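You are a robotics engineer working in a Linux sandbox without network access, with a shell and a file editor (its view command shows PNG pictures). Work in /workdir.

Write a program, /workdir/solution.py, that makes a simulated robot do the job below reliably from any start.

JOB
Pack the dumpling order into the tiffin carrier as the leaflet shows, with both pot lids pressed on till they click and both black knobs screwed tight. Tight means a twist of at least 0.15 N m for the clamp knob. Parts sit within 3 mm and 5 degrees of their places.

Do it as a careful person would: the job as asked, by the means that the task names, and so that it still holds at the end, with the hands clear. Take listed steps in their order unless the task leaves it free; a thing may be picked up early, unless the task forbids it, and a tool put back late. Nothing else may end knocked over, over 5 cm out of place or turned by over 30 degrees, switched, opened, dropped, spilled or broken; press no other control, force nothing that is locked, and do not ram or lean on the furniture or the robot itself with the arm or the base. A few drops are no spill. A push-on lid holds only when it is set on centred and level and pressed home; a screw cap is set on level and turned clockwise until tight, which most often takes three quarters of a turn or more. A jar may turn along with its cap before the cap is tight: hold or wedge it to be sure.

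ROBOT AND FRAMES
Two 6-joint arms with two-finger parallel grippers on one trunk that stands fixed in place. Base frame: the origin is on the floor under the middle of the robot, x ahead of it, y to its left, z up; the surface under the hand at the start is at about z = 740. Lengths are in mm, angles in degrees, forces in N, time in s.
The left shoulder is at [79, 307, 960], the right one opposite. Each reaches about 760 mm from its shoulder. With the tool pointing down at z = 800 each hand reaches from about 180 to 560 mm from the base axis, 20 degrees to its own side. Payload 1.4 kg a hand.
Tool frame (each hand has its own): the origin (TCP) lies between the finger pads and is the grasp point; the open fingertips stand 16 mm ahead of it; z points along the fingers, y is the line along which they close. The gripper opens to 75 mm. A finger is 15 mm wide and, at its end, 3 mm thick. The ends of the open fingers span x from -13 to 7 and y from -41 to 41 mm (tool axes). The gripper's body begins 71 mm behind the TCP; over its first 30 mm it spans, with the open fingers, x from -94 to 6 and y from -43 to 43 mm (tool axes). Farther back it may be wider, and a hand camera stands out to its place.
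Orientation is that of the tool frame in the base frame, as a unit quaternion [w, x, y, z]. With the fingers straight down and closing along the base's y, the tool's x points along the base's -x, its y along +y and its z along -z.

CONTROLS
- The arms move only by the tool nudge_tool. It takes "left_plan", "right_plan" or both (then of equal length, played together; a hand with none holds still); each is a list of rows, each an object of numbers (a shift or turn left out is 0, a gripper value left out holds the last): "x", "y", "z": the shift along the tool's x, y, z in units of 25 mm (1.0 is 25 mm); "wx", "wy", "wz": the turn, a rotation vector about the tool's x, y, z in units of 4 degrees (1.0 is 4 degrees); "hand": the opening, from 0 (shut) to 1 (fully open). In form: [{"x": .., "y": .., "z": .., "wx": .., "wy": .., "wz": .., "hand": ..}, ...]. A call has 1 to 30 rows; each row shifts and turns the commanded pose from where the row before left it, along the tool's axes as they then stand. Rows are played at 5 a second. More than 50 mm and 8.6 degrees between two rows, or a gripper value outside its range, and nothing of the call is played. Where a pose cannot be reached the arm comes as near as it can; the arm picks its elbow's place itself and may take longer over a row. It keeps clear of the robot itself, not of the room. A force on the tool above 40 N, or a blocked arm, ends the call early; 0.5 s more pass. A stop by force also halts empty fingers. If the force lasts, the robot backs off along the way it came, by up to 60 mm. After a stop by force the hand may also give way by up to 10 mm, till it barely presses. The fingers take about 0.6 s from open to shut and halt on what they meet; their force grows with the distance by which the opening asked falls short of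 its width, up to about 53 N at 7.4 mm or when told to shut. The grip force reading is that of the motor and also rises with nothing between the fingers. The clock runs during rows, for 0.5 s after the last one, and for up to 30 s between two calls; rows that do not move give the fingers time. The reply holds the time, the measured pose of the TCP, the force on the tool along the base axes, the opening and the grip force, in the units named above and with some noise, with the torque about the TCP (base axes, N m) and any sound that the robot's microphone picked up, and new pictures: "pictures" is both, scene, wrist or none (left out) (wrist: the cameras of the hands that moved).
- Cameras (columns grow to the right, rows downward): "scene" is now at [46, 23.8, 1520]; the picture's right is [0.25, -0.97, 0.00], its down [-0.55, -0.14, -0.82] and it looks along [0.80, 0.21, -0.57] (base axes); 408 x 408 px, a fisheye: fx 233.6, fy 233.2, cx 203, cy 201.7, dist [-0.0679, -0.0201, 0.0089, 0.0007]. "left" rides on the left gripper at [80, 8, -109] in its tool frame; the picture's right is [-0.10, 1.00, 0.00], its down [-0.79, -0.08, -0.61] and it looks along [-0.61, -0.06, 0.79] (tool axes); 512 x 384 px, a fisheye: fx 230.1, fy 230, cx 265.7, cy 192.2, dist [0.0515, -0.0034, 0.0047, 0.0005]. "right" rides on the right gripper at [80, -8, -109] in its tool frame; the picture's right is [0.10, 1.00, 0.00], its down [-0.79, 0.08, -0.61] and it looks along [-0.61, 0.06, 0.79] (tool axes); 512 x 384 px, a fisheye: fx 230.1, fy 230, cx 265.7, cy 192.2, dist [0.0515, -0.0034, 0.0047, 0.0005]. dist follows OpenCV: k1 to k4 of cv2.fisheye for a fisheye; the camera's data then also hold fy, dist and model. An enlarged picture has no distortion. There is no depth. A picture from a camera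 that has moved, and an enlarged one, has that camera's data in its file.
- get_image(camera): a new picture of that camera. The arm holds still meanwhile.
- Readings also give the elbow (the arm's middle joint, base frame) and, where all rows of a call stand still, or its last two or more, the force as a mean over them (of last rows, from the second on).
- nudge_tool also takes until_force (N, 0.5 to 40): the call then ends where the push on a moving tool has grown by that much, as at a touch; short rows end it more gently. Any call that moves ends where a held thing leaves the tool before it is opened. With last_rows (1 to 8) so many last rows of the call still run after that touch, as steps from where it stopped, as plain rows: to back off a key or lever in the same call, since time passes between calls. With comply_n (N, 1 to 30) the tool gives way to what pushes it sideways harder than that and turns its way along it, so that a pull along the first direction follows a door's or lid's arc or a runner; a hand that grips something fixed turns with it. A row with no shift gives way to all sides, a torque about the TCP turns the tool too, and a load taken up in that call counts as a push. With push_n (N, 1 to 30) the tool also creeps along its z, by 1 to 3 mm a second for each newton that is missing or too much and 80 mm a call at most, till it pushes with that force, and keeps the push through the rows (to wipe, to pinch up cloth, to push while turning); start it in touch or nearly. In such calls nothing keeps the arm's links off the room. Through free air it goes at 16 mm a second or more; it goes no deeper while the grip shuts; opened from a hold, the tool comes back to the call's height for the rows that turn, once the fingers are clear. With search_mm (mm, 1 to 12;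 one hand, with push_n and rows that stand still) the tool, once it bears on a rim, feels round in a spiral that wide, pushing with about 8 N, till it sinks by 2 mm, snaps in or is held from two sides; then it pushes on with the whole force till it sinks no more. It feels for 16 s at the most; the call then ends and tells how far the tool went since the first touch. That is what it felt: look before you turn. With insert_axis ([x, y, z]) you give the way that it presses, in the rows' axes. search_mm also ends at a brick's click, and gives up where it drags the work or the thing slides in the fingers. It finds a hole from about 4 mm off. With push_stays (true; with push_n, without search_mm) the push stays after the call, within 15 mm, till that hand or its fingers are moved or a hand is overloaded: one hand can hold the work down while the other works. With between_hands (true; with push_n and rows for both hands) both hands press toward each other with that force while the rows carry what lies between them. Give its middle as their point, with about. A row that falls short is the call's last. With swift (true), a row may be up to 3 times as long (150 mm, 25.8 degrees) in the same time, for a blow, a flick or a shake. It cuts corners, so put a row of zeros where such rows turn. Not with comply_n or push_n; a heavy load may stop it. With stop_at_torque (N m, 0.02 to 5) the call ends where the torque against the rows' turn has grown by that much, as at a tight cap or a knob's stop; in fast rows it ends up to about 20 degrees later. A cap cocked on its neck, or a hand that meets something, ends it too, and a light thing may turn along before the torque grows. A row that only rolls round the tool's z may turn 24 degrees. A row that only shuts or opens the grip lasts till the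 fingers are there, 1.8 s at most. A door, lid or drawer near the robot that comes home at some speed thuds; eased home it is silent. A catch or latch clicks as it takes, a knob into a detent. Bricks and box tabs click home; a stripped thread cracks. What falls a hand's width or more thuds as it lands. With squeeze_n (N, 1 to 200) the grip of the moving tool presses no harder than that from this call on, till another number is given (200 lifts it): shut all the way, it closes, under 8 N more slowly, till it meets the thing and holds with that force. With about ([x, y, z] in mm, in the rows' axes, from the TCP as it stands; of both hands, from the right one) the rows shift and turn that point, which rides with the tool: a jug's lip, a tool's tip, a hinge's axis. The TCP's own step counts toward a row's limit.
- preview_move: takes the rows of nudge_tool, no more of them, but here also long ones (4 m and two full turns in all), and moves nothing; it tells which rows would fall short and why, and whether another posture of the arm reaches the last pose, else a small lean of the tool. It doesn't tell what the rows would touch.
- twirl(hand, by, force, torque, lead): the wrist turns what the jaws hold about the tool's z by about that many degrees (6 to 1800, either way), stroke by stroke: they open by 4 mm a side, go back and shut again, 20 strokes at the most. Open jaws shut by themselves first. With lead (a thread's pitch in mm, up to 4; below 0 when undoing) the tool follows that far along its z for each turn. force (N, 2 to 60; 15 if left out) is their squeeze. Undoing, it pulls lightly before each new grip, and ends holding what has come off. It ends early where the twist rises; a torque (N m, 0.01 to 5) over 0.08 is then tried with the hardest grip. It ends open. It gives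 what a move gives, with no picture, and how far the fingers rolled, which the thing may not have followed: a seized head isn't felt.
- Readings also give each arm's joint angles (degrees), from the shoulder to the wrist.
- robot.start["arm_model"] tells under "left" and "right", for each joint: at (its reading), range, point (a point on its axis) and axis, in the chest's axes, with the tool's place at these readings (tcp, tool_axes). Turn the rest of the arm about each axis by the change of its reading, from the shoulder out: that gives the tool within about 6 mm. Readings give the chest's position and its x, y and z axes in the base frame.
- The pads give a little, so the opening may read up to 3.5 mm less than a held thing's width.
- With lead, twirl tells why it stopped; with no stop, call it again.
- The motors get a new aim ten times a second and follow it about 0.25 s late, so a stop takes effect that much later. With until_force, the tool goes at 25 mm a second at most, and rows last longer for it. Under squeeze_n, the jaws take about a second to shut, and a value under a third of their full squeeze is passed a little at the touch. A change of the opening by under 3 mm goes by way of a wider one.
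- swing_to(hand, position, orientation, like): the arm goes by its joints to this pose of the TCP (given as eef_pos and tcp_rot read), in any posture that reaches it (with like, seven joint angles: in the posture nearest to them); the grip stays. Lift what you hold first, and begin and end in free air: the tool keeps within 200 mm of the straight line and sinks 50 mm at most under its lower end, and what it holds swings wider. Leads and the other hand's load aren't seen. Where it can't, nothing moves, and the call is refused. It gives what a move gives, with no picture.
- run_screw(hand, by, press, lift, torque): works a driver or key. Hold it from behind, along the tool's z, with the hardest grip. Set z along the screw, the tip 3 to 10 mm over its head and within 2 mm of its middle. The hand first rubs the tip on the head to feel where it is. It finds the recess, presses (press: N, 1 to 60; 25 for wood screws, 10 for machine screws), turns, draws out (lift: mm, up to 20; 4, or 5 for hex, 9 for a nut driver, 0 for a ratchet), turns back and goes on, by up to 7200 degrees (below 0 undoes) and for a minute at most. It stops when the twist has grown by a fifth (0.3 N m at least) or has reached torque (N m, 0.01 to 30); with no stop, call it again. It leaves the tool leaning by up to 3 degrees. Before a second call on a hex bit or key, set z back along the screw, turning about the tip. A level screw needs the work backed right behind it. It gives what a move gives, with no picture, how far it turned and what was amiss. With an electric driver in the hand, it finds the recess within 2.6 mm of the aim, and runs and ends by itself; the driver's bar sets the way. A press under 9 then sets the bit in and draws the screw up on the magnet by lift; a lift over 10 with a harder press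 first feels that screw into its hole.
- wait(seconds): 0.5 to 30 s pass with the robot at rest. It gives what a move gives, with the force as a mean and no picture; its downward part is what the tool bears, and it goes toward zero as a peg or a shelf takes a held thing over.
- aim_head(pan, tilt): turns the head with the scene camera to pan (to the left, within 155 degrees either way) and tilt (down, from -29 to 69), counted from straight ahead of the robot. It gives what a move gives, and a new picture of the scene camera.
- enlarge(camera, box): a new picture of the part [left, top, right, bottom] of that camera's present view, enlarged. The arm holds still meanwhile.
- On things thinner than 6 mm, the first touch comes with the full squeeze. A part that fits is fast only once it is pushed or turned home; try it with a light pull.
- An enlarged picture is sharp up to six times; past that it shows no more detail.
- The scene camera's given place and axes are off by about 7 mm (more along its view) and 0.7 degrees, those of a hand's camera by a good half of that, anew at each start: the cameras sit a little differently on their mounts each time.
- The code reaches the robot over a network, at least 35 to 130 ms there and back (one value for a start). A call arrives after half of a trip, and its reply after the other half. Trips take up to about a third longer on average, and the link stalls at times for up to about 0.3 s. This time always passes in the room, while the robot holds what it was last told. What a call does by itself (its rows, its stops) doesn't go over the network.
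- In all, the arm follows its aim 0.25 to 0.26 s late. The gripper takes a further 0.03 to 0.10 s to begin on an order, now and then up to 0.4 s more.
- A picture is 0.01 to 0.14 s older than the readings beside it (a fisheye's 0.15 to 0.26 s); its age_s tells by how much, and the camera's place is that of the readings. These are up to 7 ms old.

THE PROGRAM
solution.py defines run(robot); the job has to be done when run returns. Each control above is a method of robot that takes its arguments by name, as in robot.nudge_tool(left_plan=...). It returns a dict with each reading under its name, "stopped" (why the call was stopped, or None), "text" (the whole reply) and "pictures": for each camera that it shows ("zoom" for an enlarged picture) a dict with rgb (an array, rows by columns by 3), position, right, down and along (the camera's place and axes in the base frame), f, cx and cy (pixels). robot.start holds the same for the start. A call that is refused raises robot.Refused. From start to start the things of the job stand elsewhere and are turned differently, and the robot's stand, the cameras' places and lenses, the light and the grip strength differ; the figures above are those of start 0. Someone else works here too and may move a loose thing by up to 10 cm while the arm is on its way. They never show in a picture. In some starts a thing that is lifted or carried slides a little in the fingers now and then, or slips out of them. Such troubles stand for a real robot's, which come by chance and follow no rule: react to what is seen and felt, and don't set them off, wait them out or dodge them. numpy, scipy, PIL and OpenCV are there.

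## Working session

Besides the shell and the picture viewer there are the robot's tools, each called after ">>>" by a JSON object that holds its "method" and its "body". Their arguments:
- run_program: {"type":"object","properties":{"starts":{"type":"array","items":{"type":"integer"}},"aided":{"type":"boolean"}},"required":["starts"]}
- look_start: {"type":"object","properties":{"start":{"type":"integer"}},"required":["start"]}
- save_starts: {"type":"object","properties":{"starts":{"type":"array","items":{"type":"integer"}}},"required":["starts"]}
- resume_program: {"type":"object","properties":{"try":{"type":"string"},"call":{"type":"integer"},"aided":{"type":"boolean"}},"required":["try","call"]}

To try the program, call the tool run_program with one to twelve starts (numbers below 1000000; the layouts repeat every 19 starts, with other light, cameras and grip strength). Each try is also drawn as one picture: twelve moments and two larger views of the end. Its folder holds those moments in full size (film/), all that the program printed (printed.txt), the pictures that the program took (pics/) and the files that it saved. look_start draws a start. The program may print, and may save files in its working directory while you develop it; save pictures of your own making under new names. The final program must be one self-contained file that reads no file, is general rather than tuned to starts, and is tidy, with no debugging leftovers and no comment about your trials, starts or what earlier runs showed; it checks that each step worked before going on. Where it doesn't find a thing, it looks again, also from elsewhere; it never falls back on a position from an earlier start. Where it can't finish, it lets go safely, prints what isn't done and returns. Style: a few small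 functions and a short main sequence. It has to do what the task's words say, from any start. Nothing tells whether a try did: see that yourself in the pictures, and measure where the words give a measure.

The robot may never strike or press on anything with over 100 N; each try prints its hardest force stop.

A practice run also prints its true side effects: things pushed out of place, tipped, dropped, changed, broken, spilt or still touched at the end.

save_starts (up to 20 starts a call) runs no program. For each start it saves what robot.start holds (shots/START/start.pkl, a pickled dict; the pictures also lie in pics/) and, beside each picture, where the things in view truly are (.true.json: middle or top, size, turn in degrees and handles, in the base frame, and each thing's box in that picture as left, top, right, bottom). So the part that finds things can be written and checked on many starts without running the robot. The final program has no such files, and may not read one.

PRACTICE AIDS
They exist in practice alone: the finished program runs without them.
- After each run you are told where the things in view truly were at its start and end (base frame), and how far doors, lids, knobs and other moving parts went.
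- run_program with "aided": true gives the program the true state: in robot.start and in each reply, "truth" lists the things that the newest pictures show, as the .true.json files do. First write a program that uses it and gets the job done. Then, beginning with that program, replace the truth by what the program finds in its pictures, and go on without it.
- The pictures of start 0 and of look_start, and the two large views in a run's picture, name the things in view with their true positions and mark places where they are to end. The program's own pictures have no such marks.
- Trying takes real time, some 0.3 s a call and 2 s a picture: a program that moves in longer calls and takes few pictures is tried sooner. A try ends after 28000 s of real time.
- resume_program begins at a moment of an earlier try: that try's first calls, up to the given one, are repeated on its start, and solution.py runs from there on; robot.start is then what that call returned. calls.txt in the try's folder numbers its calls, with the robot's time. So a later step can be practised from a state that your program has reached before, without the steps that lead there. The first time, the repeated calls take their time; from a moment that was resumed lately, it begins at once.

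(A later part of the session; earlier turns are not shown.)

View /workdir/pics/a.png

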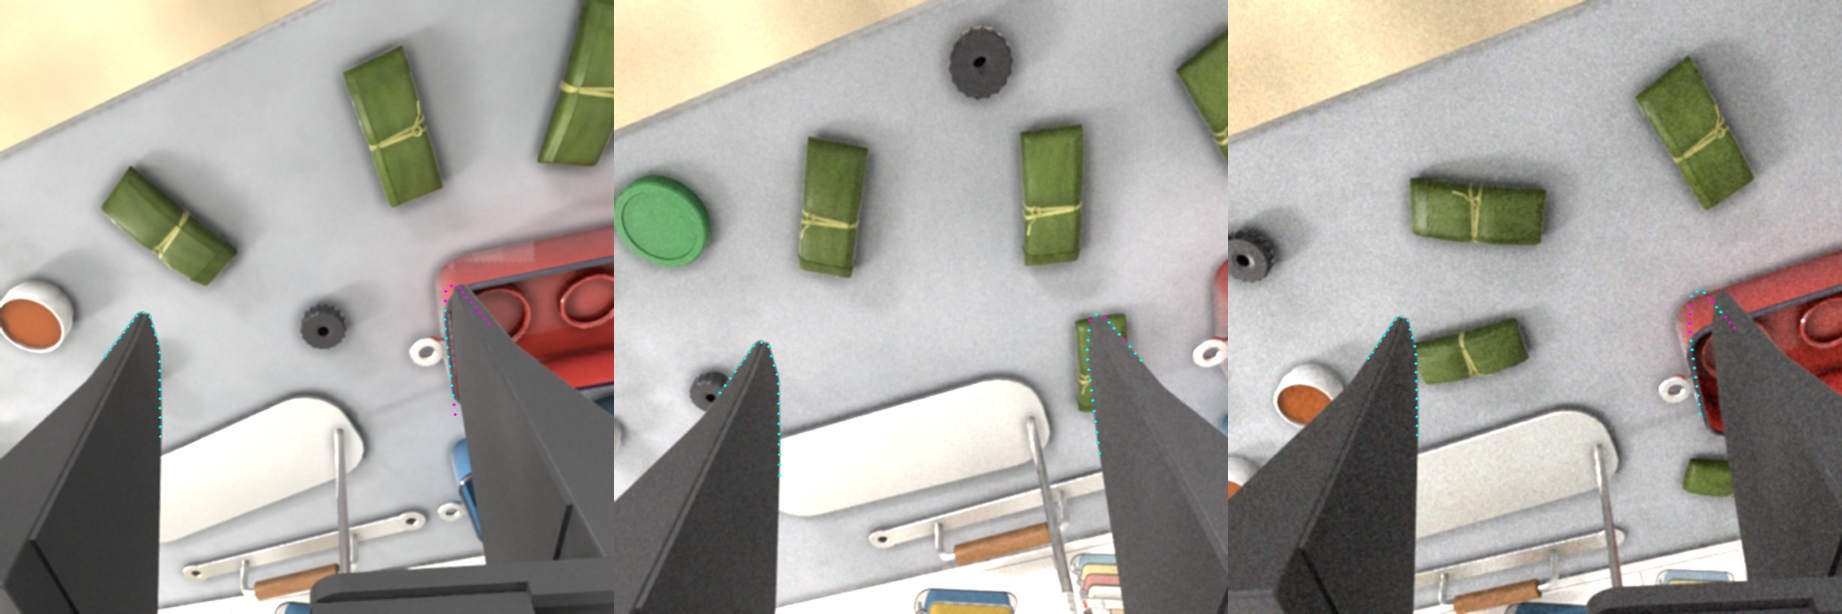

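```bash
cd /workdir; ls; ls src dev; wc -l src/*; cat src/a_geometry.py src/b_shapes.py
```

```text
dev
pics
runs
shots
solution.py
src
start0
dev:
__pycache__
ba.py
ba2.py
base.py
dims.json
errs.pkl
fing.py
kin0.py
load.py
rect.py
t1.py
t10.py
t2.py
t3.py
t4.py
t5.py
t6.py
t7.py
t8.py
t9.py
view.py
worlds.pkl

src:
a_geometry.py
b_shapes.py
c_vision.py
d_survey.py
e_arm.py
f_world.py
   69 src/a_geometry.py
  222 src/b_shapes.py
  153 src/c_vision.py
  142 src/d_survey.py
  168 src/e_arm.py
   84 src/f_world.py
  838 total
"""Packs the dumpling order into the tiffin carrier, in the leaflet's order."""
import functools
import itertools

import cv2
import numpy as np
from scipy import ndimage
from scipy.spatial import ConvexHull
from scipy.spatial.transform import Rotation

# ---------------------------------------------------------------- geometry (mm, degrees)

TABLE = 740.0
UP = np.array([0.0, 0.0, 1.0])
DOWN = np.diag([-1.0, 1.0, -1.0])       # tool axes with the fingers straight down


def rot(*vector):
    return Rotation.from_rotvec(np.ravel(vector).astype(float), degrees=True).as_matrix()


def rotvec(R):
    return Rotation.from_matrix(R[:3, :3]).as_rotvec(degrees=True)


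def pose(p=(0, 0, 0), R=np.eye(3)):
    T = np.eye(4)
    T[:3, :3], T[:3, 3] = R, p
    return T


def flat(x, y, z, yaw=0.0):
    return pose((x, y, z), rot(0, 0, yaw))


def inv(T):
    return pose(-T[:3, :3].T @ T[:3, 3], T[:3, :3].T)


def apply(T, points):
    return np.asarray(points) @ T[:3, :3].T + T[:3, 3]


def shifted(T, shift, turn=(0, 0, 0)):
    """T shifted along, and turned on the spot about, the base axes."""
    return pose(T[:3, 3] + shift, rot(turn) @ T[:3, :3])


def gap(A, B):
    """The shift and turn (base axes) that take pose A to pose B."""
    return np.r_[B[:3, 3] - A[:3, 3], rotvec(B[:3, :3] @ A[:3, :3].T)]


def unit(v):
    return v / (np.linalg.norm(v, axis=-1, keepdims=True) + 1e-12)


def wrap(angle, period=360):
    return (angle + period / 2) % period - period / 2


def yaw_of(T):
    return np.degrees(np.arctan2(T[1, 0], T[0, 0]))


def tilt_of(T):
    return np.degrees(np.arccos(np.clip(T[2, 2], -1, 1)))


# ---------------------------------------------------------------- the shapes of the parts

# How an edge shows: its inner side has a hue (centre, half width, least saturation) or a brightness.
HUES = {"red": (0, 13, .35), "sauce": (20, 11, .4), "wood": (25, 10, .35), "yellow": (47, 11, .35),
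        "leaf": (82, 22, .3), "green": (134, 20, .3), "blue": (207, 14, .3), "navy": (224, 14, .4),
        "cream": (42, 22, .1)}
LOOKS = list(HUES) + ["light", "dark", "any"]


def outline(length, width, radius, z, x=0.0, steps=9):
    """Points round a level rectangle with rounded corners, anticlockwise."""
    points = []
    for k, (sx, sy) in enumerate([(1, 1), (-1, 1), (-1, -1), (1, -1)]):
        a = np.radians(90 * k + np.linspace(0, 90, steps))
        points.append(np.c_[x + sx * (length / 2 - radius) + radius * np.cos(a),
                            sy * (width / 2 - radius) + radius * np.sin(a), np.full(steps, z)])
    return np.vstack(points)


def circle(diameter, z, x=0.0):
    a = np.radians(np.arange(0, 360, 10))
    return np.c_[x + diameter / 2 * np.cos(a), diameter / 2 * np.sin(a), np.full(len(a), z)]


def turned(*profile, x=0.0):
    return np.vstack([circle(diameter, z, x) for diameter, z in profile])


def box(xs, ys, zs):
    return np.array(list(itertools.product(xs, ys, zs)), float)


class Shape:
    """Convex blocks (for hiding and clearance) and sampled edges (for matching with pictures)."""

    def __init__(self, period=180):
        self.period = period            # turn after which it looks the same; 0 for a round thing
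        self.blocks, self.corners = [], np.zeros((0, 3))
        self.edges = np.zeros((0, 15))  # point, tangent, two normals, tube radius, is a ring, look

    def _edge(self, a, b, n1, n2, radius, ring, look):
        count = max(1, round(np.linalg.norm(b - a) / 2.5))
        rest = np.r_[unit(b - a), n1, n2, radius, ring, LOOKS.index(look)]
        return [np.r_[a + (b - a) * (k + .5) / count, rest] for k in range(count)]

    def block(self, points):
        planes = np.unique(ConvexHull(points).equations.round(4), axis=0)
        middle = (points.min(0) + points.max(0)) / 2
        self.blocks.append((points, planes, middle, np.linalg.norm(points - middle, axis=1).max()))
        self.corners = np.vstack([self.corners, points])
        self.size = np.linalg.norm(self.corners, axis=1).max()
        return self

    def contour(self, points, look, where=lambda point: True):
        """The silhouette of the points' convex hull, from wherever it is seen."""
        hull, rows = ConvexHull(points), []
        for face, neighbours in enumerate(hull.neighbors):
            for k, other in enumerate(neighbours):
                n1, n2 = hull.equations[face, :3], hull.equations[other, :3]
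                if other > face and n1 @ n2 < .9999:
                    rows += self._edge(*points[np.delete(hull.simplices[face], k)], n1, n2, 0, 0, look)
        self.edges = np.vstack([self.edges] + [row for row in rows if where(row)])
        return self

    def body(self, points, look):
        return self.block(points).contour(points, look)

    def ring(self, points, look, side=1, radius=0.0):
        """A level loop seen from above; what has the look lies inside it (side 1) or outside (-1)."""
        rows = []
        for a, b in zip(points, np.roll(points, -1, 0)):
            rows += self._edge(a, b, UP, side * np.cross(unit(b - a), UP), radius, 1, look)
        self.edges = np.vstack([self.edges] + rows)
        return self


ROD, ROD_TOP = 96.0, 151.0              # from the middle to a rod or an eye; a rod's height
PLATE, TIN_HEIGHT, TIN_FLOOR, EYE_TOP, RIDGE, STRAP = 4.0, 35.3, 2.0, 27.0, 14.0, 3.0
BAYS, RINGS = (-49.0, 49.0, 0.0), (-53.0, 53.0)


def with_eyes(shape, diameter, low, high):
    for x in (-ROD, ROD):
        shape.block(turned((diameter, low), (diameter, high), x=x)[::3]).ring(circle(6.8, high, x), "light", -1)
        shape.contour(turned((diameter, max(low, high - 2.5)), (diameter, high), x=x), "light",
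                      where=lambda p: abs(p[0]) > 91)
    return shape


def tin_shape(colour):
    shape = Shape().block(box((-80, 80), (-37, 37), (0, TIN_FLOOR)))
    outer, inner = outline(170, 84, 16, 0, steps=3), outline(165, 79, 13.5, 0, steps=3)
    for k in range(len(outer)):
        foot = np.vstack([outer[[k - 1, k]], inner[[k - 1, k]]])
        shape.block(np.vstack([foot, foot + TIN_HEIGHT * UP]))
    shape.contour(np.vstack([outline(167.3, 81.1, 15, z) for z in (0, 34)]), colour, where=lambda p: p[2] < 30)
    rim = outline(167.7, 81.6, 14.8, 33.9)
    shape.ring(rim, colour, 1, -1.4).ring(rim, "dark", 1, 1.4)
    return with_eyes(shape, 18.6, EYE_TOP - 3, EYE_TOP)


def frame_shape():
    shape = Shape().block(np.vstack([outline(212, 80.5, 31, z, steps=4) for z in (0, PLATE)]))
    shape.ring(outline(212, 80.5, 31, PLATE), "light")
    for x in (-ROD, ROD):
        rod = turned((5.8, PLATE), (5.8, ROD_TOP - 2.5), (4, ROD_TOP - .3), x=x)
        shape.block(rod[::3]).contour(rod, "any")
    return shape


def cover_shape():
    shape = Shape().block(np.vstack([outline(170, 84, 16, z, steps=3) for z in (0, 2.5)]))
    shape.block(box((-75, 75), (-11.5, 11.5), (2.5, RIDGE))).ring(outline(166.3, 80.4, 14.6, 2.7), "light")
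    shape.contour(np.vstack([outline(170.5, 85, 16.5, z) for z in (.5, 3)]), "dark")
    return with_eyes(shape, 18.3, 0, 2.5)


def handle_shape():
    shape = Shape().block(box((-88, 88), (-9.3, 9.3), (0, STRAP))).block(box((-51, 51), (-2.5, 2.5), (STRAP, 37)))
    shape.contour(box((-86, 86), (-9.3, 9.3), (2.5, STRAP)), "light", where=lambda p: abs(p[0]) < 85)
    shape.body(turned((14.4, -34), (14.4, 34))[:, ::-1] + (0, 0, 34.7), "wood")
    return with_eyes(shape, 20.7, 0, STRAP)


def parcel_shape():
    layers = [(64, 22, 3, 0), (67.4, 27, 3, 4), (67, 27.7, 3, 8), (62, 26.5, 3, 12), (51, 20.6, 3, 14.5)]
    shape = Shape().block(np.vstack([outline(*layer, steps=2) for layer in layers[::2]]))
    return shape.contour(np.vstack([outline(*layer, steps=3) for layer in layers]), "leaf")


def round_shape(look, *profile, sunk=0.0):
    """A turned part; sunk lowers its block's top below a ring that is seen there."""
    points = turned(*profile)
    shape = Shape(0).contour(points, look)
    return shape.block(np.minimum(points, (99, 99, profile[-1][1] - sunk))[::3])


SHAPES = {
    "frame": frame_shape(), "blue tin": tin_shape("blue"), "yellow tin": tin_shape("yellow"),
    "red tin": tin_shape("red"), "cover": cover_shape(), "handle": handle_shape(), "parcel": parcel_shape(),
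    "pot": round_shape("any", (33.3, 0), (38.2, 8.6), (38.2, 21.4), sunk=1).ring(circle(33.8, 21), "sauce"),
    "dish": round_shape("navy", (25.5, 0), (35, 10), (35, 20)),
    "lid": round_shape("green", (44.7, 0), (45, 8.6), (44, 9.5)),
    "knob": round_shape("dark", (18.7, 0), (25.7, 5.6), (25.7, 13.4)),
}


@functools.lru_cache(None)
def hand_shape(width):
    """The gripper in its tool frame, opened to this width."""
    shape = Shape().block(box((-94, 6), (-43, 43), (-101, -71))).block(box((-74, -14), (-30, 30), (-175, -101)))
    tip, knee, root = box((-7, 7), (0, 3), [16]), box((-22, 8), (0, 7), [-12]), box((-70, 8), (0, 26), [-71])
    for side, piece in itertools.product((-1, 1), (np.vstack([tip, knee]), np.vstack([knee, root]))):
        shape.block((piece + (0, width / 2, 0)) * (1, side, 1))
    return shape


def fingertips_shape(width):
    """The outline of the two fingertips as their camera sees it."""
    tip = np.vstack([box((-2.7, 7.9), (-1, 1.6), [11.6]), box((-20.6, 8), [-.7], [-8]), box((-8, 8), [5.1], [-8])])
    shape = Shape().block(box((-40, 40), (-40, 40), (0, 1)))
    for side in (-1, 1):
        shape.contour((tip + (0, width / 2, 0)) * (1, side, 1), "dark", where=lambda p: p[2] > -7)
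    return shape


class Thing:
    """A part, hand or camera, with its pose relative to what carries it (None: the room)."""
    margin = 0.7                        # how far round it edges count as hidden

    def __init__(self, kind, T, parent=None):
        self.kind, self.shape, self.parent, self.local = kind, SHAPES.get(kind), None, T
        self.attach(parent)

    @property
    def T(self):
        return self.parent.T @ self.local if self.parent else self.local

    @T.setter
    def T(self, T):
        T = inv(self.parent.T) @ T if self.parent else T
        self.local = pose(T[:3, 3], rot(rotvec(T)))

    @property
    def at(self):
        return self.T[:3, 3]

    def attach(self, parent):
        T = self.T
        self.parent = parent
        self.T = T

    def rides_on(self, other):
        return self is other or bool(self.parent and self.parent.rides_on(other))

    def may_hide(self, other, eye):
        sights = np.array([self.at, other.at]) - eye
        ranges = np.linalg.norm(sights, axis=1)
        sizes = np.array([self.shape.size, other.shape.size]) / ranges
        return sizes.max() >= 1 or np.arccos(min(sights[0] @ sights[1] / ranges.prod(), 1)) < np.arcsin(sizes).sum()

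    def hides(self, points, eye, margin=-0.8):
        """Which of the points it hides from the eye."""
        back = inv(self.T)
        points, eye = apply(back, points), apply(back, eye)
        rays, hidden = eye - points, np.zeros(len(points), bool)
        for _, planes, middle, radius in self.shape.blocks:
            t = np.clip(((middle - points) * rays).sum(1) / (rays * rays).sum(1), 0, 1)
            near = np.flatnonzero(np.linalg.norm(points + t[:, None] * rays - middle, axis=1) < radius + margin + 1)
            if len(near):
                out = points[near] @ planes[:, :3].T + planes[:, 3] - margin
                rate = rays[near] @ planes[:, :3].T + 1e-12
                enter = np.where(rate < 0, -out / rate, 0).max(1)
                hidden[near] |= enter < np.where(rate > 0, -out / rate, 1).min(1)
        return hidden

    def distance(self, points):
        """About how far each point lies outside it."""
        points = apply(inv(self.T), points)
        return np.min([(points @ planes[:, :3].T + planes[:, 3]).max(1) for _, planes, _, _ in self.shape.blocks], 0)
```

```bash
cd /workdir; cat src/c_vision.py src/d_survey.py
```

```text
# ---------------------------------------------------------------- matching shapes with pictures

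def camera_pose(picture):
    return pose(picture["position"], Rotation.from_matrix(
        np.c_[picture["right"], picture["down"], picture["along"]]).as_matrix())


def has_hue(hsv, look):
    """0 to 1: how well colours agree with a hue of HUES."""
    centre, width, saturation = HUES[look]
    return np.clip(1.5 - abs(wrap(hsv[..., 0] - centre)) / width, 0, 1) * np.clip(
        (hsv[..., 1] / saturation - .7) / .6, 0, 1)


class View:
    """A picture, white-balanced and scaled to its grey, and the camera that took it."""

    def __init__(self, picture, camera):
        self.camera, self.dist = camera, picture.get("dist")
        self.f = np.array([picture["f"], picture.get("fy", picture["f"])])
        self.centre = np.array([picture["cx"], picture["cy"]])
        rgb = cv2.GaussianBlur(picture["rgb"].astype(np.float32), (0, 0), .7)
        some = rgb[::4, ::4].reshape(-1, 3)
        greys = some[(np.ptp(some, axis=1) < .2 * some.max(1)) & (some.max(1) > 70)]
        self.grey = np.float32(np.median(greys, 0) if len(greys) > 200 else 120)
        self.rgb = rgb / self.grey
        self.size = np.array(rgb.shape[1::-1])

    def pixels(self, points):
        x, y, z = np.moveaxis(apply(inv(self.camera.T), points), -1, 0)
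        scale = 1 / np.maximum(z, 1e-3)
        if self.dist is not None:
            r = np.hypot(x, y) + 1e-9
            t = np.arctan2(r, z)
            scale = t * np.polyval([*self.dist[::-1], 1], t * t) / r
        return np.stack([x * scale, y * scale], -1) * self.f + self.centre

    def shows(self, points, border=4):
        uv = self.pixels(points)
        ahead = unit(apply(inv(self.camera.T), points))[..., 2] > .5
        return ahead & (uv > border).all(-1) & (uv < self.size - border).all(-1)

    def colours(self, uv):
        uv = uv.astype(np.float32)
        return cv2.remap(self.rgb, uv[..., 0], uv[..., 1], cv2.INTER_LINEAR, borderMode=cv2.BORDER_REPLICATE)

    def edges(self, thing, others):
        """The thing's visible edge samples: points and outward normals (in its own frame), and looks."""
        e, eye = thing.shape.edges, apply(inv(thing.T), self.camera.at)
        sight = unit(eye - e[:, :3])
        facing1, facing2 = (sight * e[:, 6:9]).sum(1), (sight * e[:, 9:12]).sum(1)
        keep = np.where(e[:, 13] > 0, facing1 > .15, facing1 * facing2 < 0)
        e, sight = e[keep], sight[keep]
        normals = unit(np.cross(e[:, 3:6], sight))
        normals *= np.sign((normals * (e[:, 9:12] + e[:, 6:9] * (1 - e[:, 13:14]))).sum(1))[:, None]
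        points = e[:, :3] + e[:, 12:13] * normals
        world = apply(thing.T, points)
        keep = self.shows(world)
        for other in others:
            if keep.any() and other.may_hide(thing, self.camera.at):
                keep[keep] = ~other.hides(world[keep], self.camera.at, -1.2 if other is thing else other.margin)
        return points[keep], normals[keep], e[keep, 14].astype(int)

    def match(self, points, normals, looks, reach):
        """Seeks each edge within reach (mm) along its normal: its offset in mm, its clarity, and px per mm."""
        uv = self.pixels(points)
        along = np.cross(normals, unit(points - self.camera.at))
        tangent, step = unit(self.pixels(points + along) - uv), self.pixels(points + normals) - uv
        across = tangent[:, ::-1] * (1, -1)
        scale = (step * across).sum(1)
        across, scale = across * np.sign(scale)[:, None], abs(scale)
        reach = np.clip(reach * scale, 1.5, 60)
        half = int(reach.max()) + 4
        offsets = np.arange(-half, half + 1.0)
        line = uv[:, None] + offsets[None, :, None] * across[:, None]
        rgb = sum(self.colours(line + k * tangent[:, None]) for k in (-1.2, 0, 1.2)) / 3
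        fall = (rgb[:, 1:-3] - rgb[:, 3:-1]) / (.5 + rgb[:, 2:-2].max(-1, keepdims=True))
        score, hsv = np.linalg.norm(fall, axis=-1) / 1.73, cv2.cvtColor(rgb, cv2.COLOR_RGB2HSV)
        for index in np.unique(looks):
            rows, look = looks == index, LOOKS[index]
            if look in HUES:
                hue = has_hue(hsv[rows], look)
                score[rows] *= 2 * np.clip(hue[:, :-4] - hue[:, 4:], 0, .5)
            elif look != "any":
                brighter = hsv[rows, 1:-3, 2] > hsv[rows, 3:-1, 2]
                score[rows] *= brighter == (look == "light")
        offsets = offsets[2:-2]
        peaks = (score[:, 1:-1] >= score[:, :-2]) & (score[:, 1:-1] > score[:, 2:])
        near = np.exp(-(offsets[1:-1] / reach[:, None]) ** 2) * (abs(offsets[1:-1]) <= reach[:, None])
        rated = np.sqrt(np.minimum(score[:, 1:-1], .25)) * peaks * near
        rows, best = np.arange(len(uv)), rated.argmax(1) + 1
        a, b, c = score[rows, best - 1], score[rows, best], score[rows, best + 1]
        offset = offsets[best] + np.clip((a - c) / np.minimum(2 * (a - 2 * b + c), -1e-9), -.5, .5)
        return offset / scale, np.clip(b / .03 - .7, 0, 1) * (rated.max(1) > 0), scale


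def compare(edges, nodes, reach):
    """A row for each edge sample: its offset, clarity and noise, and how each node's motion would move it."""
    rows = {}
    for view, thing, points, normals, looks in edges:
        points, normals = apply(thing.T, points), normals @ thing.T[:3, :3].T
        offset, clarity, scale = view.match(points, normals, looks, reach)
        slopes = np.zeros((len(points), len(nodes), 6))
        for k, node in enumerate(nodes):
            if sign := thing.rides_on(node) - view.camera.rides_on(node):
                slopes[:, k] = sign * np.c_[normals, np.radians(np.cross(points - node.at, normals))]
        rows.setdefault(thing, []).append(
            np.c_[offset, clarity, np.hypot(.35 / scale, .2), slopes.reshape(len(points), -1)])
    return {thing: np.vstack(parts) for thing, parts in rows.items()}


def fit(views, things, others, free, reach=6.0):
    """Moves the free things, hands and cameras till the things' edges agree with the views.

    free maps each to how far it may be off: [x, y, z, turn about x, y, z]. others may hide edges.
    Returns for each thing the share of its visible edges that were found, and their number.
    """
    nodes = list(free)
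    prior = np.concatenate([1 / np.maximum(free[node], 1e-3) ** 2 for node in nodes] or [[]])
    moved, drift = np.zeros(len(prior)), np.inf
    for _ in range(14):
        if drift > 2:
            edges = [(view, thing, *view.edges(thing, others)) for view in views for thing in things
                     if view.shows(apply(thing.T, thing.shape.corners[::7]), -30).any()]
            edges, drift = [entry for entry in edges if len(entry[2]) > 2], 0
        rows = compare(edges, nodes, reach)
        if not rows or not nodes:
            break
        table = np.vstack(list(rows.values()))
        offset, clarity, noise, J = table[:, 0], table[:, 1], table[:, 2], table[:, 3:]
        step = np.zeros(len(prior))
        for spread in reach * np.array([.7, .5, .35, .25, .2]):
            weight = .2 * clarity / noise ** 2 / (1 + ((offset - J @ step) / np.hypot(noise, spread)) ** 2) ** 2
            step = np.linalg.solve(J.T * weight @ J + np.diag(prior), J.T @ (weight * offset) - prior * moved)
        changes = [d @ node.T[:3, :3] for node, d in zip(nodes, step.reshape(-1, 2, 3))]
        for node, (shift, turn) in zip(nodes, changes):
            node.local = node.local @ pose(shift, rot(turn))
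        travel = np.percentile(abs(J @ step), 95)
        moved, drift = moved + step, drift + travel
        if travel < .15 * reach:
            if reach <= 1.2:
                break
            reach = max(reach * .45, 1.2)
    found = {thing: (r[:, 1] * (abs(r[:, 0]) < 2 * r[:, 2] + .2)) for thing, r in rows.items()}
    return {thing: (found[thing].mean(), len(found[thing])) if thing in found else (0, 0) for thing in things}


def agreement(shares):
    """The share of all edges that were found; each thing counts by the root of its number of edges."""
    share, seen = np.array(list(shares.values()) or [(0, 0)]).T
    return share @ np.sqrt(seen) / max(np.sqrt(seen).sum(), 1)


# ---------------------------------------------------------------- finding things on the table

# For each kind: how many there are; the look, length and width of the patch it makes, and the heights that this spans.
KIT = {"blue tin": (1, "blue", 166, 80, (0, 34)), "yellow tin": (1, "yellow", 166, 80, (0, 34)),
       "red tin": (1, "red", 166, 80, (0, 34)), "cover": (1, "cream", 166, 80, (3, 3)),
       "parcel": (6, "leaf", 67, 27, (3, 13)), "pot": (2, "sauce", 33, 33, (21, 21)),
       "dish": (1, "dish", 33, 33, (5, 20)), "lid": (2, "green", 45, 45, (1, 9)),
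       "handle": (1, "wood", 68, 17, (35, 35)), "frame": (1, "plain", 200, 70, (4, 4)),
       "knob": (2, "dark", 25, 25, (4, 13))}
CELL, CORNER, CELLS = 2.0, np.array([220.0, -640.0]), (370, 710)     # the grid of the top view


def level(shift, turn):
    """The freedom (see fit) of a thing that lies flat."""
    return np.array([shift, shift, 0, 0, 0, turn])


def patch(length, width, yaw, smear, size):
    """A template: a rounded rectangle, turned by yaw and drawn out along x as a height is in the top view."""
    rim = outline(length, width, width / 2 if length == width else width / 4, 0) @ rot(0, 0, yaw).T
    cells = np.vstack([rim + (s * smear / 2, 0, 0) for s in (-1, 1)])[:, 1::-1] / CELL + size // 2
    return cv2.fillConvexPoly(np.zeros((size, size), np.float32), cv2.convexHull(cells.round().astype(np.int32)), 1)


def strongest_line(image):
    """The nearly level line across the image where it rises most, as its row at each column."""
    rise = np.clip(ndimage.gaussian_filter1d(image, 1.5, axis=0, order=1), 0, .03)
    columns = np.arange(image.shape[1])
    lines = np.arange(20, len(image) - 20)[:, None, None] + np.outer(np.linspace(-.05, .05, 21), columns - columns.mean())
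    totals = rise[lines.round().astype(int), columns].sum(-1)
    return lines[np.unravel_index(totals.argmax(), totals.shape)]


def mosaic(views, points):
    """The colours at the points, each from the view that has it farthest inside, all at one exposure."""
    rgb, depth = np.zeros(points.shape, np.float32), np.zeros(points.shape[:2])
    for view in views:
        uv = view.pixels(points)
        colours, inside = view.colours(uv) * view.grey, np.minimum(uv, view.size - uv).min(-1)
        both = (inside > 2) & (depth > 2)
        if both.sum() > 200:
            colours *= np.median((rgb[both] + 1) / (colours[both] + 1), 0)
        rgb[inside > depth], depth = colours[inside > depth], np.maximum(inside, depth)
    return rgb, depth > 0


def lighting(value, bare):
    """The smooth brightness of the bare table."""
    u, v = np.indices(CELLS) / 400
    terms = np.dstack([u ** i * v ** j for i in range(3) for j in range(5 - i)])
    A, b = terms[bare][::9], np.log(value[bare][::9] + .01)
    smooth = np.median(b)
    for spread in (.25, .15, .1, .06, .05, .05):
        weight = 1 / (1 + ((b - smooth) / spread) ** 2) ** 2
        factors = np.linalg.solve(A.T * weight @ A + np.eye(A.shape[1]) * .003, A.T @ (weight * b))
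        smooth = A @ factors
    return np.exp(np.clip(terms @ factors, -.6, .6))


class TopView:
    """The scene camera's views laid out on the table's plane, in units of the table's own grey."""

    def __init__(self, views):
        self.views, self.eye = views, views[0].camera.at
        self.xy = np.moveaxis(np.indices(CELLS), 0, -1) * CELL + CORNER
        rgb, seen = mosaic(views, np.dstack([self.xy, np.full(CELLS, TABLE)]))
        self.hsv = cv2.cvtColor(rgb / np.median(rgb[120:240, 150:500], (0, 1)), cv2.COLOR_RGB2HSV)
        self.front = CORNER[0] + CELL * strongest_line(-self.hsv[:150, 150:450, 1]).max() + 10
        self.wall = CORNER[1] + CELL * (500 + strongest_line(self.hsv[120:280, 500:, 2].T).min())
        self.table = (self.xy[..., 0] > self.front - 5) & (self.xy[..., 1] < self.wall + 5) & seen
        self.hsv[..., 2] /= lighting(self.hsv[..., 2], self.table & (self.evidence("plain") > .9)
                                     & (self.hsv[..., 1] < .1) & (self.xy[..., 0] < self.front + 480))

    def evidence(self, look):
        _, saturation, value = np.moveaxis(self.hsv, -1, 0)
        if look == "dish":
            return np.maximum(self.evidence("navy"), self.evidence("red") * .7)
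        if look == "dark":
            return np.clip((.75 - value) / .15, 0, 1) * (saturation < .25)
        if look == "cream":
            return has_hue(self.hsv, look) * (value > .85) * (saturation < .3)
        if look == "plain":
            return np.clip((.12 - ndimage.morphological_gradient(ndimage.gaussian_filter(value, .7), 3)) / .06, 0, 1)
        return has_hue(self.hsv, look)

    def candidates(self, kind, z, taken):
        """Poses, best first, at which a thing of this kind may stand at height z."""
        count, look, length, width, (low, high) = KIT[kind]
        scale = (self.eye[2] - TABLE) / (self.eye[2] - z - (low + high) / 2)
        evidence = np.float32(self.evidence(look) * (self.table & ~taken))
        yaws, size = np.arange(0, 180 if length > width else 1, 5), int((length * scale + 80) / CELL) | 1
        scores, around = [], np.maximum(evidence, self.hsv[..., 2] > 1.4)
        for yaw in yaws:
            inner, outer = (patch(length * scale + rim, width * scale + rim, yaw, .8 * (high - low), size)
                            for rim in (0, 16))
            scores.append(cv2.filter2D(evidence, -1, inner / inner.sum())
                          - .6 * cv2.filter2D(around, -1, (outer - inner) / (outer - inner).sum()))
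        best, yaw = np.max(scores, 0), yaws[np.argmax(scores, 0)]
        for _ in range(count + 5):
            cell = np.unravel_index(best.argmax(), CELLS)
            if best[cell] < .2:
                return
            yield flat(*(self.eye[:2] + (self.xy[cell] - self.eye[:2]) / scale), z, yaw[cell])
            best[np.linalg.norm(self.xy - self.xy[cell], axis=-1) < .45 * (width + length / 2)] = 0

    def covered(self, things, rim):
        """The cells that these things hide."""
        mask = np.zeros(CELLS, np.uint8)
        for thing in things:
            for points, *_ in thing.shape.blocks:
                rays = apply(thing.T, points) - self.eye
                cells = (self.eye[:2] + rays[:, :2] * (TABLE - self.eye[2]) / rays[:, 2:] - CORNER) / CELL
                cv2.fillConvexPoly(mask, cv2.convexHull(cells[:, ::-1].round().astype(np.int32)), 1)
        return ndimage.distance_transform_edt(mask == 0) * CELL <= rim if mask.any() else mask > 0

    def find(self, kind, count, known, z=TABLE):
        """Up to count things of this kind, besides the known ones, each checked against its edges."""
        rated = []
        for T in self.candidates(kind, z, self.covered(known, 0)):
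            thing = Thing(kind, T)
            freedom = level(10, 10 * bool(thing.shape.period))
            share, seen = fit(self.views, [thing], known + [thing], {thing: freedom}, 10)[thing]
            for _ in range(2 * (.2 < share < .7)):
                share, seen = fit(self.views, [thing], known + [thing], {thing: freedom}, 14)[thing]
            if share > .45 and seen > 12 and all(np.linalg.norm(thing.at - t.at) > 20 for _, t in rated):
                rated.append((share, thing))
            if sum(share > .7 for share, _ in rated) >= count:
                break
        return [thing for _, thing in sorted(rated, key=lambda pair: -pair[0])[:count]]

    def strangers(self, known):
        """The height of the wall and of whatever else is on the table, each as high as its patch allows."""
        odd = (abs(self.hsv[..., 2] - .95) > .33) | (self.hsv[..., 1] > .3) | (self.evidence("cream") > .9)
        odd = ndimage.binary_opening(odd & self.table & ~self.covered(known, 10), np.ones((3, 3)))
        labels, _ = ndimage.label(ndimage.binary_fill_holes(ndimage.binary_closing(odd, np.ones((9, 9)))))
        heights = np.where(self.xy[..., 1] > self.wall, 1700, TABLE)
        for k, (rows, _) in enumerate(ndimage.find_objects(labels)):
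            if (labels == k + 1).sum() > 100:
                heights[labels == k + 1] = TABLE + min(1.3 * CELL * (rows.stop - rows.start), 400)
        return heights
```

```bash
cd /workdir; cat src/e_arm.py src/f_world.py; cat dev/load.py
```

```text
# ---------------------------------------------------------------- an arm

SIDES = {"left": 1, "right": -1}
LIMITS = np.array([(-100, 100), (-85, 115), (20, 170), (-86, 86), (-84, 84), (-114, 114)])
SLACK = np.array([.12, .35, .35, .22, .25, .18])    # degrees by which a joint trails its aim, at the least
UPPER_ARM, FOREARM, FOREARM_BEND = 264.0, np.hypot(245, 60), np.degrees(np.arctan2(60, 245))
WRIST_TO_TOOL = pose((166.3, 0, -44), rot(0, 90, 0))


class Setback(Exception):
    """Something is not as expected: look again and start the step afresh."""


def forward(side, q):
    """The tool's pose at the joint angles: base, shoulder, elbow, wrist pitch, wrist yaw, roll."""
    T = flat(60, 300 * SIDES[side], 960, q[0])
    for link, turn in (((20, 0, 0), (0, q[1], 0)), ((0, 0, UPPER_ARM), (0, q[2] - 90, 0)), ((245, 0, 60), (0, q[3], 0)),
                       ((74, 0, 0), (0, 0, q[4])), ((0, 0, 0), (q[5], 0, 0))):
        T = T @ pose(link, rot(turn))
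    return T @ WRIST_TO_TOOL


def inverse(side, T):
    """The joint angles for tool poses (any number of them); the elbow is straight where they are too far."""
    W = T @ inv(WRIST_TO_TOOL)
    x, y, z = np.moveaxis(W[..., :3, 3] - (60, 300 * SIDES[side], 960), -1, 0)
    base = np.arctan2(y, x)
    c, s = np.cos(base)[..., None], np.sin(base)[..., None]
    ahead, aside = c * W[..., 0, :3] + s * W[..., 1, :3], c * W[..., 1, :3] - s * W[..., 0, :3]
    pitch = np.arctan2(-W[..., 2, 0], ahead[..., 0])
    r, z = np.hypot(x, y) - 20 - 74 * np.cos(pitch), z + 74 * np.sin(pitch)
    bend = np.arccos(np.clip((r * r + z * z - UPPER_ARM ** 2 - FOREARM ** 2) / (2 * UPPER_ARM * FOREARM), -1, 1))
    shoulder = np.arctan2(r, z) - np.arctan2(FOREARM * np.sin(bend), UPPER_ARM + FOREARM * np.cos(bend))
    elbow = bend + np.radians(FOREARM_BEND)
    return np.degrees(np.stack([base, shoulder, elbow, pitch - shoulder - elbow + np.pi / 2,
                                np.arcsin(np.clip(aside[..., 0], -1, 1)), np.arctan2(-aside[..., 2], aside[..., 1])], -1))


def between(A, B, step=30.0, turn=6.0):
    """Poses from A (left out) to B in a straight line."""
    d = gap(A, B)
    count = int(max(np.linalg.norm(d[:3]) / step, np.linalg.norm(d[3:]) / turn)) + 1
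    return [shifted(A, d[:3] * k / count, d[3:] * k / count) for k in range(1, count + 1)]


class Arm:
    """Moves a hand to true poses. How the readings err is learnt from the hand's camera."""

    def __init__(self, robot, side):
        self.robot, self.side, self.held = robot, side, None
        self.errors = np.zeros(18)      # of the joints, of the arm's foot and of the tool
        self.doubt = np.diag(np.r_[.5, 1, .5, 4, 1.5, 2, 9, 9, 9, .7, .7, .7, 2, 2, 2, .4, .4, .4] ** 2)
        self.rest = (np.zeros(6), np.zeros(3))      # what the last look left unexplained, and where
        self.hand = Thing("hand", np.eye(4))
        self.hand.margin = 1.5
        self.take(robot.start)
        self.command = self.read
        self.camera = Thing("camera", inv(self.read) @ camera_pose(robot.start["pictures"][side]))
        self.camera.parent = self.hand
        self.learn(None, weights=(5, 5, 5, 99, 99, 99), q=inverse(side, pose((450, 250 * SIDES[side], 800), DOWN)))

    def take(self, reply):
        w, x, y, z = reply[self.side + "_tcp_rot"]
        self.read = pose(reply[self.side + "_eef_pos"], Rotation.from_quat([x, y, z, w]).as_matrix())
        self.q, self.width = inverse(self.side, self.read), reply[self.side + "_gripper_width"]
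        self.reply, self.hand.shape = reply, hand_shape(round(self.width))
        T = self.model(self.q, self.errors)
        self.hand.T = shifted(T, *np.split(self.leftover(T), 2))
        return reply

    def model(self, q, errors):
        return (pose(errors[6:9], rot(errors[9:12])) @ forward(self.side, q + errors[:6])
                @ pose(errors[12:15], rot(errors[15:])))

    def leftover(self, T):
        return self.rest[0] * np.exp(-(np.linalg.norm(T[:3, 3] - self.rest[1]) / 150) ** 2)

    def slopes(self, q):
        T = self.model(q, self.errors)
        return np.array([gap(T, self.model(q, self.errors + d)) for d in np.eye(18) * .01]).T / .01

    def uncertainty(self):
        J = self.slopes(self.q)
        return np.hypot(np.sqrt(np.diag(J @ self.doubt @ J.T)), (2, 2, 2, .5, .5, .5))

    def learn(self, T, weights=(1.2, 1.2, 1.2, .3, .3, .3), q=None):
        """Takes in that the hand is truly at T."""
        q = self.q if q is None else q
        T = forward(self.side, q) if T is None else T
        J, before = self.slopes(q), self.errors
        gain = self.doubt @ J.T @ np.linalg.inv(J @ self.doubt @ J.T + np.diag(np.square(weights)))
        for _ in range(3):
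            self.errors = before + gain @ (gap(self.model(q, self.errors), T) + J @ (self.errors - before))
        self.doubt = self.doubt - gain @ J @ self.doubt
        self.rest = (gap(self.model(q, self.errors), T), T[:3, 3])

    def joints(self, T):
        """The readings of the joints at which the hand is truly at T (any number of poses)."""
        e = self.errors
        return inverse(self.side, inv(pose(e[6:9], rot(e[9:12]))) @ T @ inv(pose(e[12:15], rot(e[15:])))) - e[:6]

    def room(self, T):
        """How many degrees the joints stay inside their limits at T; below 0 where it is out of reach."""
        q = self.joints(T)
        q[..., 2] += self.errors[2] * (self.errors[2] < 0)
        return np.minimum(q - LIMITS[:, 0], LIMITS[:, 1] - q).min(-1)

    def aim(self, T):
        return self.joints(shifted(T, *np.split(-self.leftover(T), 2)))

    def play(self, aims, opening=None, **options):
        """Runs through these aims of the joints, a row each. Returns why it was stopped, if it was."""
        for first in range(0, len(aims), 15):
            rows, poses = [], [self.command]
            for q in aims[first:first + 15]:
                for T in between(poses[-1], forward(self.side, q), 45, 8):
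                    step = inv(poses[-1]) @ T
                    rows.append(dict(zip(("x", "y", "z", "wx", "wy", "wz"),
                                         map(float, np.r_[step[:3, 3] / 25, rotvec(step) / 4]))))
                    poses.append(T)
            if opening is not None:
                rows[0]["hand"] = float(np.clip(opening / 75, 0, 1))
            reply = self.take(self.robot.nudge_tool(**{self.side + "_plan": rows}, **options))
            self.command = poses[-1]
            if reply["stopped"]:
                self.command = min((T for A, B in zip(poses, poses[1:]) for T in between(A, B, .5, .5)),
                                   key=lambda T: np.linalg.norm(gap(T, self.read)))
                return reply["stopped"]

    def move(self, *goals, step=25.0, opening=None, **options):
        """Goes through the goals in straight lines."""
        poses = [self.hand.T]
        for goal in goals:
            poses += between(poses[-1], goal, step, step / 4)
        return self.play([self.aim(T) for T in poses[1:]], opening, **options)

    def settle(self, goal, tolerance=.8, spots=((0, 0, 0),), tries=12):
        """Works the joints through their friction till the spots (tool frame) are where the goal has them."""
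        wanted = self.aim(goal)
        for _ in range(tries):
            miss = np.linalg.norm(apply(goal, spots) - apply(self.hand.T, spots), axis=1).max()
            if miss < tolerance and np.linalg.norm(gap(goal, self.hand.T)[3:]) < 1:
                return True
            error, lead = wanted - self.q, inverse(self.side, self.command) - self.q
            sign = np.sign(error)
            aim = wanted + sign * np.clip(sign * lead, SLACK, 2)
            self.play([np.where(abs(error) > tolerance * np.array([.07, .07, .07, .13, .15, .25]), aim, self.q + lead)])
        return False

    def grip(self, opening, force=200):
        self.play([inverse(self.side, self.command)], opening, squeeze_n=force)
        return self.width

    def snap(self, around=None, size=60):
        """A view of the hand's camera: all of it, or enlarged to size (mm) round a point."""
        if around is None:
            return View(self.robot.get_image(camera=self.side)["pictures"][self.side], self.camera)
        return enlarged(self.robot, self.side, View(self.robot.start["pictures"][self.side], self.camera), around, size)


def enlarged(robot, name, whole, around, size):
    middle, half = whole.pixels(around), whole.f[0] * size / 2 / np.linalg.norm(around - whole.camera.at)
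    half = min(max(half, whole.size[0] / 12), whole.size[1] / 2 - 1)
    middle = np.clip(middle, half, whole.size - half)
    area = [int(v) for v in (*(middle - half), *(middle + half))]
    return View(robot.enlarge(camera=name, box=area)["pictures"]["zoom"], whole.camera)


# ---------------------------------------------------------------- what is where

PARKED = np.array([0, -25, 85, 45, 0, 0.0])     # joint angles: raised, and out of the scene camera's sight


class World:
    """The things of the job as last seen, and the ways to look at them."""

    def __init__(self, robot):
        self.robot, self.things, self.head = robot, [], None
        self.arms = [Arm(robot, side) for side in SIDES]

    def of_kind(self, kind):
        return [thing for thing in self.things if thing.kind == kind]

    def hiders(self):
        return self.things + [arm.hand for arm in self.arms]

    def turn_head(self, pan):
        picture = self.robot.aim_head(pan=pan, tilt=55)["pictures"]["scene"]
        self.neck = Thing("neck", camera_pose(picture))
        self.head = self.head or Thing("camera", np.eye(4))
        self.head.parent = self.neck
        self.whole = View(picture, self.head)

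    def top_view(self):
        places = [(x, y, TABLE + 10) for x in (430, 690) for y in (20, -210, -440, 250, 480)]
        return TopView([enlarged(self.robot, "scene", self.whole, np.array(p), 320) for p in places])

    def survey(self):
        """Finds all things with the scene camera; the arms must be parked."""
        first = not self.head
        if first:
            self.turn_head(0)
        top = self.top_view()
        for kind, (count, *_) in KIT.items():
            self.things += top.find(kind, count - len(self.of_kind(kind)), self.things)
        for _ in range(2):
            fit(top.views, self.things, self.things,
                {self.head: np.array([1, 1, 9, .7, .7, .1]), **{thing: level(20, 3) for thing in self.things}}, 3)
        top = TopView(top.views)
        self.front, self.wall, self.strangers = top.front, top.wall, top.strangers(self.things)

    def look(self, arm, free=None, zooms=(), reach=6.0):
        """Corrects the hand's pose, and those of the free things, from its camera. Returns how well each is seen."""
        views = [arm.snap()] + [arm.snap(*zoom) for zoom in zooms]
        shown = [thing for thing in self.things if views[0].shows(apply(thing.T, thing.shape.corners[::5])).any()]
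        loose = {thing: level(1, .5 * bool(thing.shape.period)) for thing in shown if not thing.parent}
        free = {arm.hand: arm.uncertainty(), **(free or {})}
        fit(views, shown, self.hiders(), free, reach)
        shares = fit(views, shown, self.hiders(), {**loose, **free}, 2)
        arm.learn(arm.hand.T)
        self.views = views
        return shares

    def find_fingertips(self, arm):
        """Corrects where the camera sits on the hand."""
        tips = Thing("fingertips", arm.hand.T)
        tips.shape = fingertips_shape(arm.width)
        views = [arm.snap(), arm.snap(arm.hand.at, 120)]
        return [fit(views, [tips], [], {arm.camera: np.array([4, 4, 4, 0, 0, 0])}, reach) for reach in (9, 3)][-1][tips]

    def find_bearings(self, arm):
        """Turns the hand's pose till the coloured things fall where its camera sees them."""
        view, start = arm.snap(), arm.hand.T
        hsv = cv2.cvtColor(view.rgb, cv2.COLOR_RGB2HSV)
        turns = np.array(list(itertools.product(range(-8, 9, 2), range(-12, 13, 2), range(-6, 7, 2))))
        backs = np.array([start @ inv(shifted(start, 0, turn)) for turn in turns])
        scores = -.002 * (turns ** 2).sum(1)
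        for thing in self.things:
            _, look, length, width, heights = KIT[thing.kind]
            if look in ("red", "blue", "yellow", "leaf", "green"):
                seen = cv2.GaussianBlur(np.float32(has_hue(hsv, look)), (0, 0), 2)
                for rim, weight in ((-8, 1), (24, -.5)):
                    points = apply(thing.T, outline(length + rim, width + rim, 8, np.mean(heights), steps=3))
                    points = points @ backs[:, :3, :3].transpose(0, 2, 1) + backs[:, None, :3, 3]
                    u, v = np.moveaxis(np.clip(view.pixels(points), 0, view.size - 1).astype(int), -1, 0)
                    scores += weight * (seen[v, u] * view.shows(points)).mean(1)
        arm.hand.T = shifted(start, 0, turns[scores.argmax()])
        for reach in (16, 6):
            shares = fit([view], self.things, self.hiders(), {arm.hand: np.array([8, 8, 8, 3, 3, 3])}, reach)
        return agreement(shares)


import glob,sys,pickle,time,json
sys.path.insert(0,'/workdir/dev')
for f in sorted(glob.glob('/workdir/src/*.py')): exec(compile(open(f).read(),f,'exec'))
from view import *
np.set_printoptions(precision=2,suppress=True,linewidth=170)
def overlay(view,things,others,scale=2,gain=130):
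    im=cv2.resize(np.clip(view.rgb*gain,0,255).astype(np.uint8),None,fx=scale,fy=scale,interpolation=cv2.INTER_CUBIC)
    for t in things:
        p,n,l=view.edges(t,others)
        if len(p)==0: continue
        W=apply(t.T,p); off,cl,sc=view.match(W,n@t.T[:3,:3].T,l,1.5)
        for uv,o,c,s in zip(view.pixels(W),off,cl,sc):
            ok=c>.5 and abs(o)<2*np.hypot(.35/s,.2)+.2
            cv2.circle(im,tuple((((uv+.5)*scale-.5)*16).astype(int)),14,(0,255,255) if ok else (255,0,255),-1,cv2.LINE_AA,4)
    return im
def from_truth(truth):
    out=[]
    for t in truth:
        n=t['name']; c=t['centre']
        k={'carrier frame':'frame','steamed leaf parcel':'parcel','sauce tin':'red tin','sauce pot':'pot','chilli dish':'dish','tin cover':'cover','carrying handle':'handle','sauce pot lid':'lid','parcel tin':'blue tin' if c[1]>100 else 'yellow tin'}.get(n,n)
        out.append(Thing(k,flat(c[0],c[1],t['foot_top_z'][0],t['yaw'])))
    return out
```

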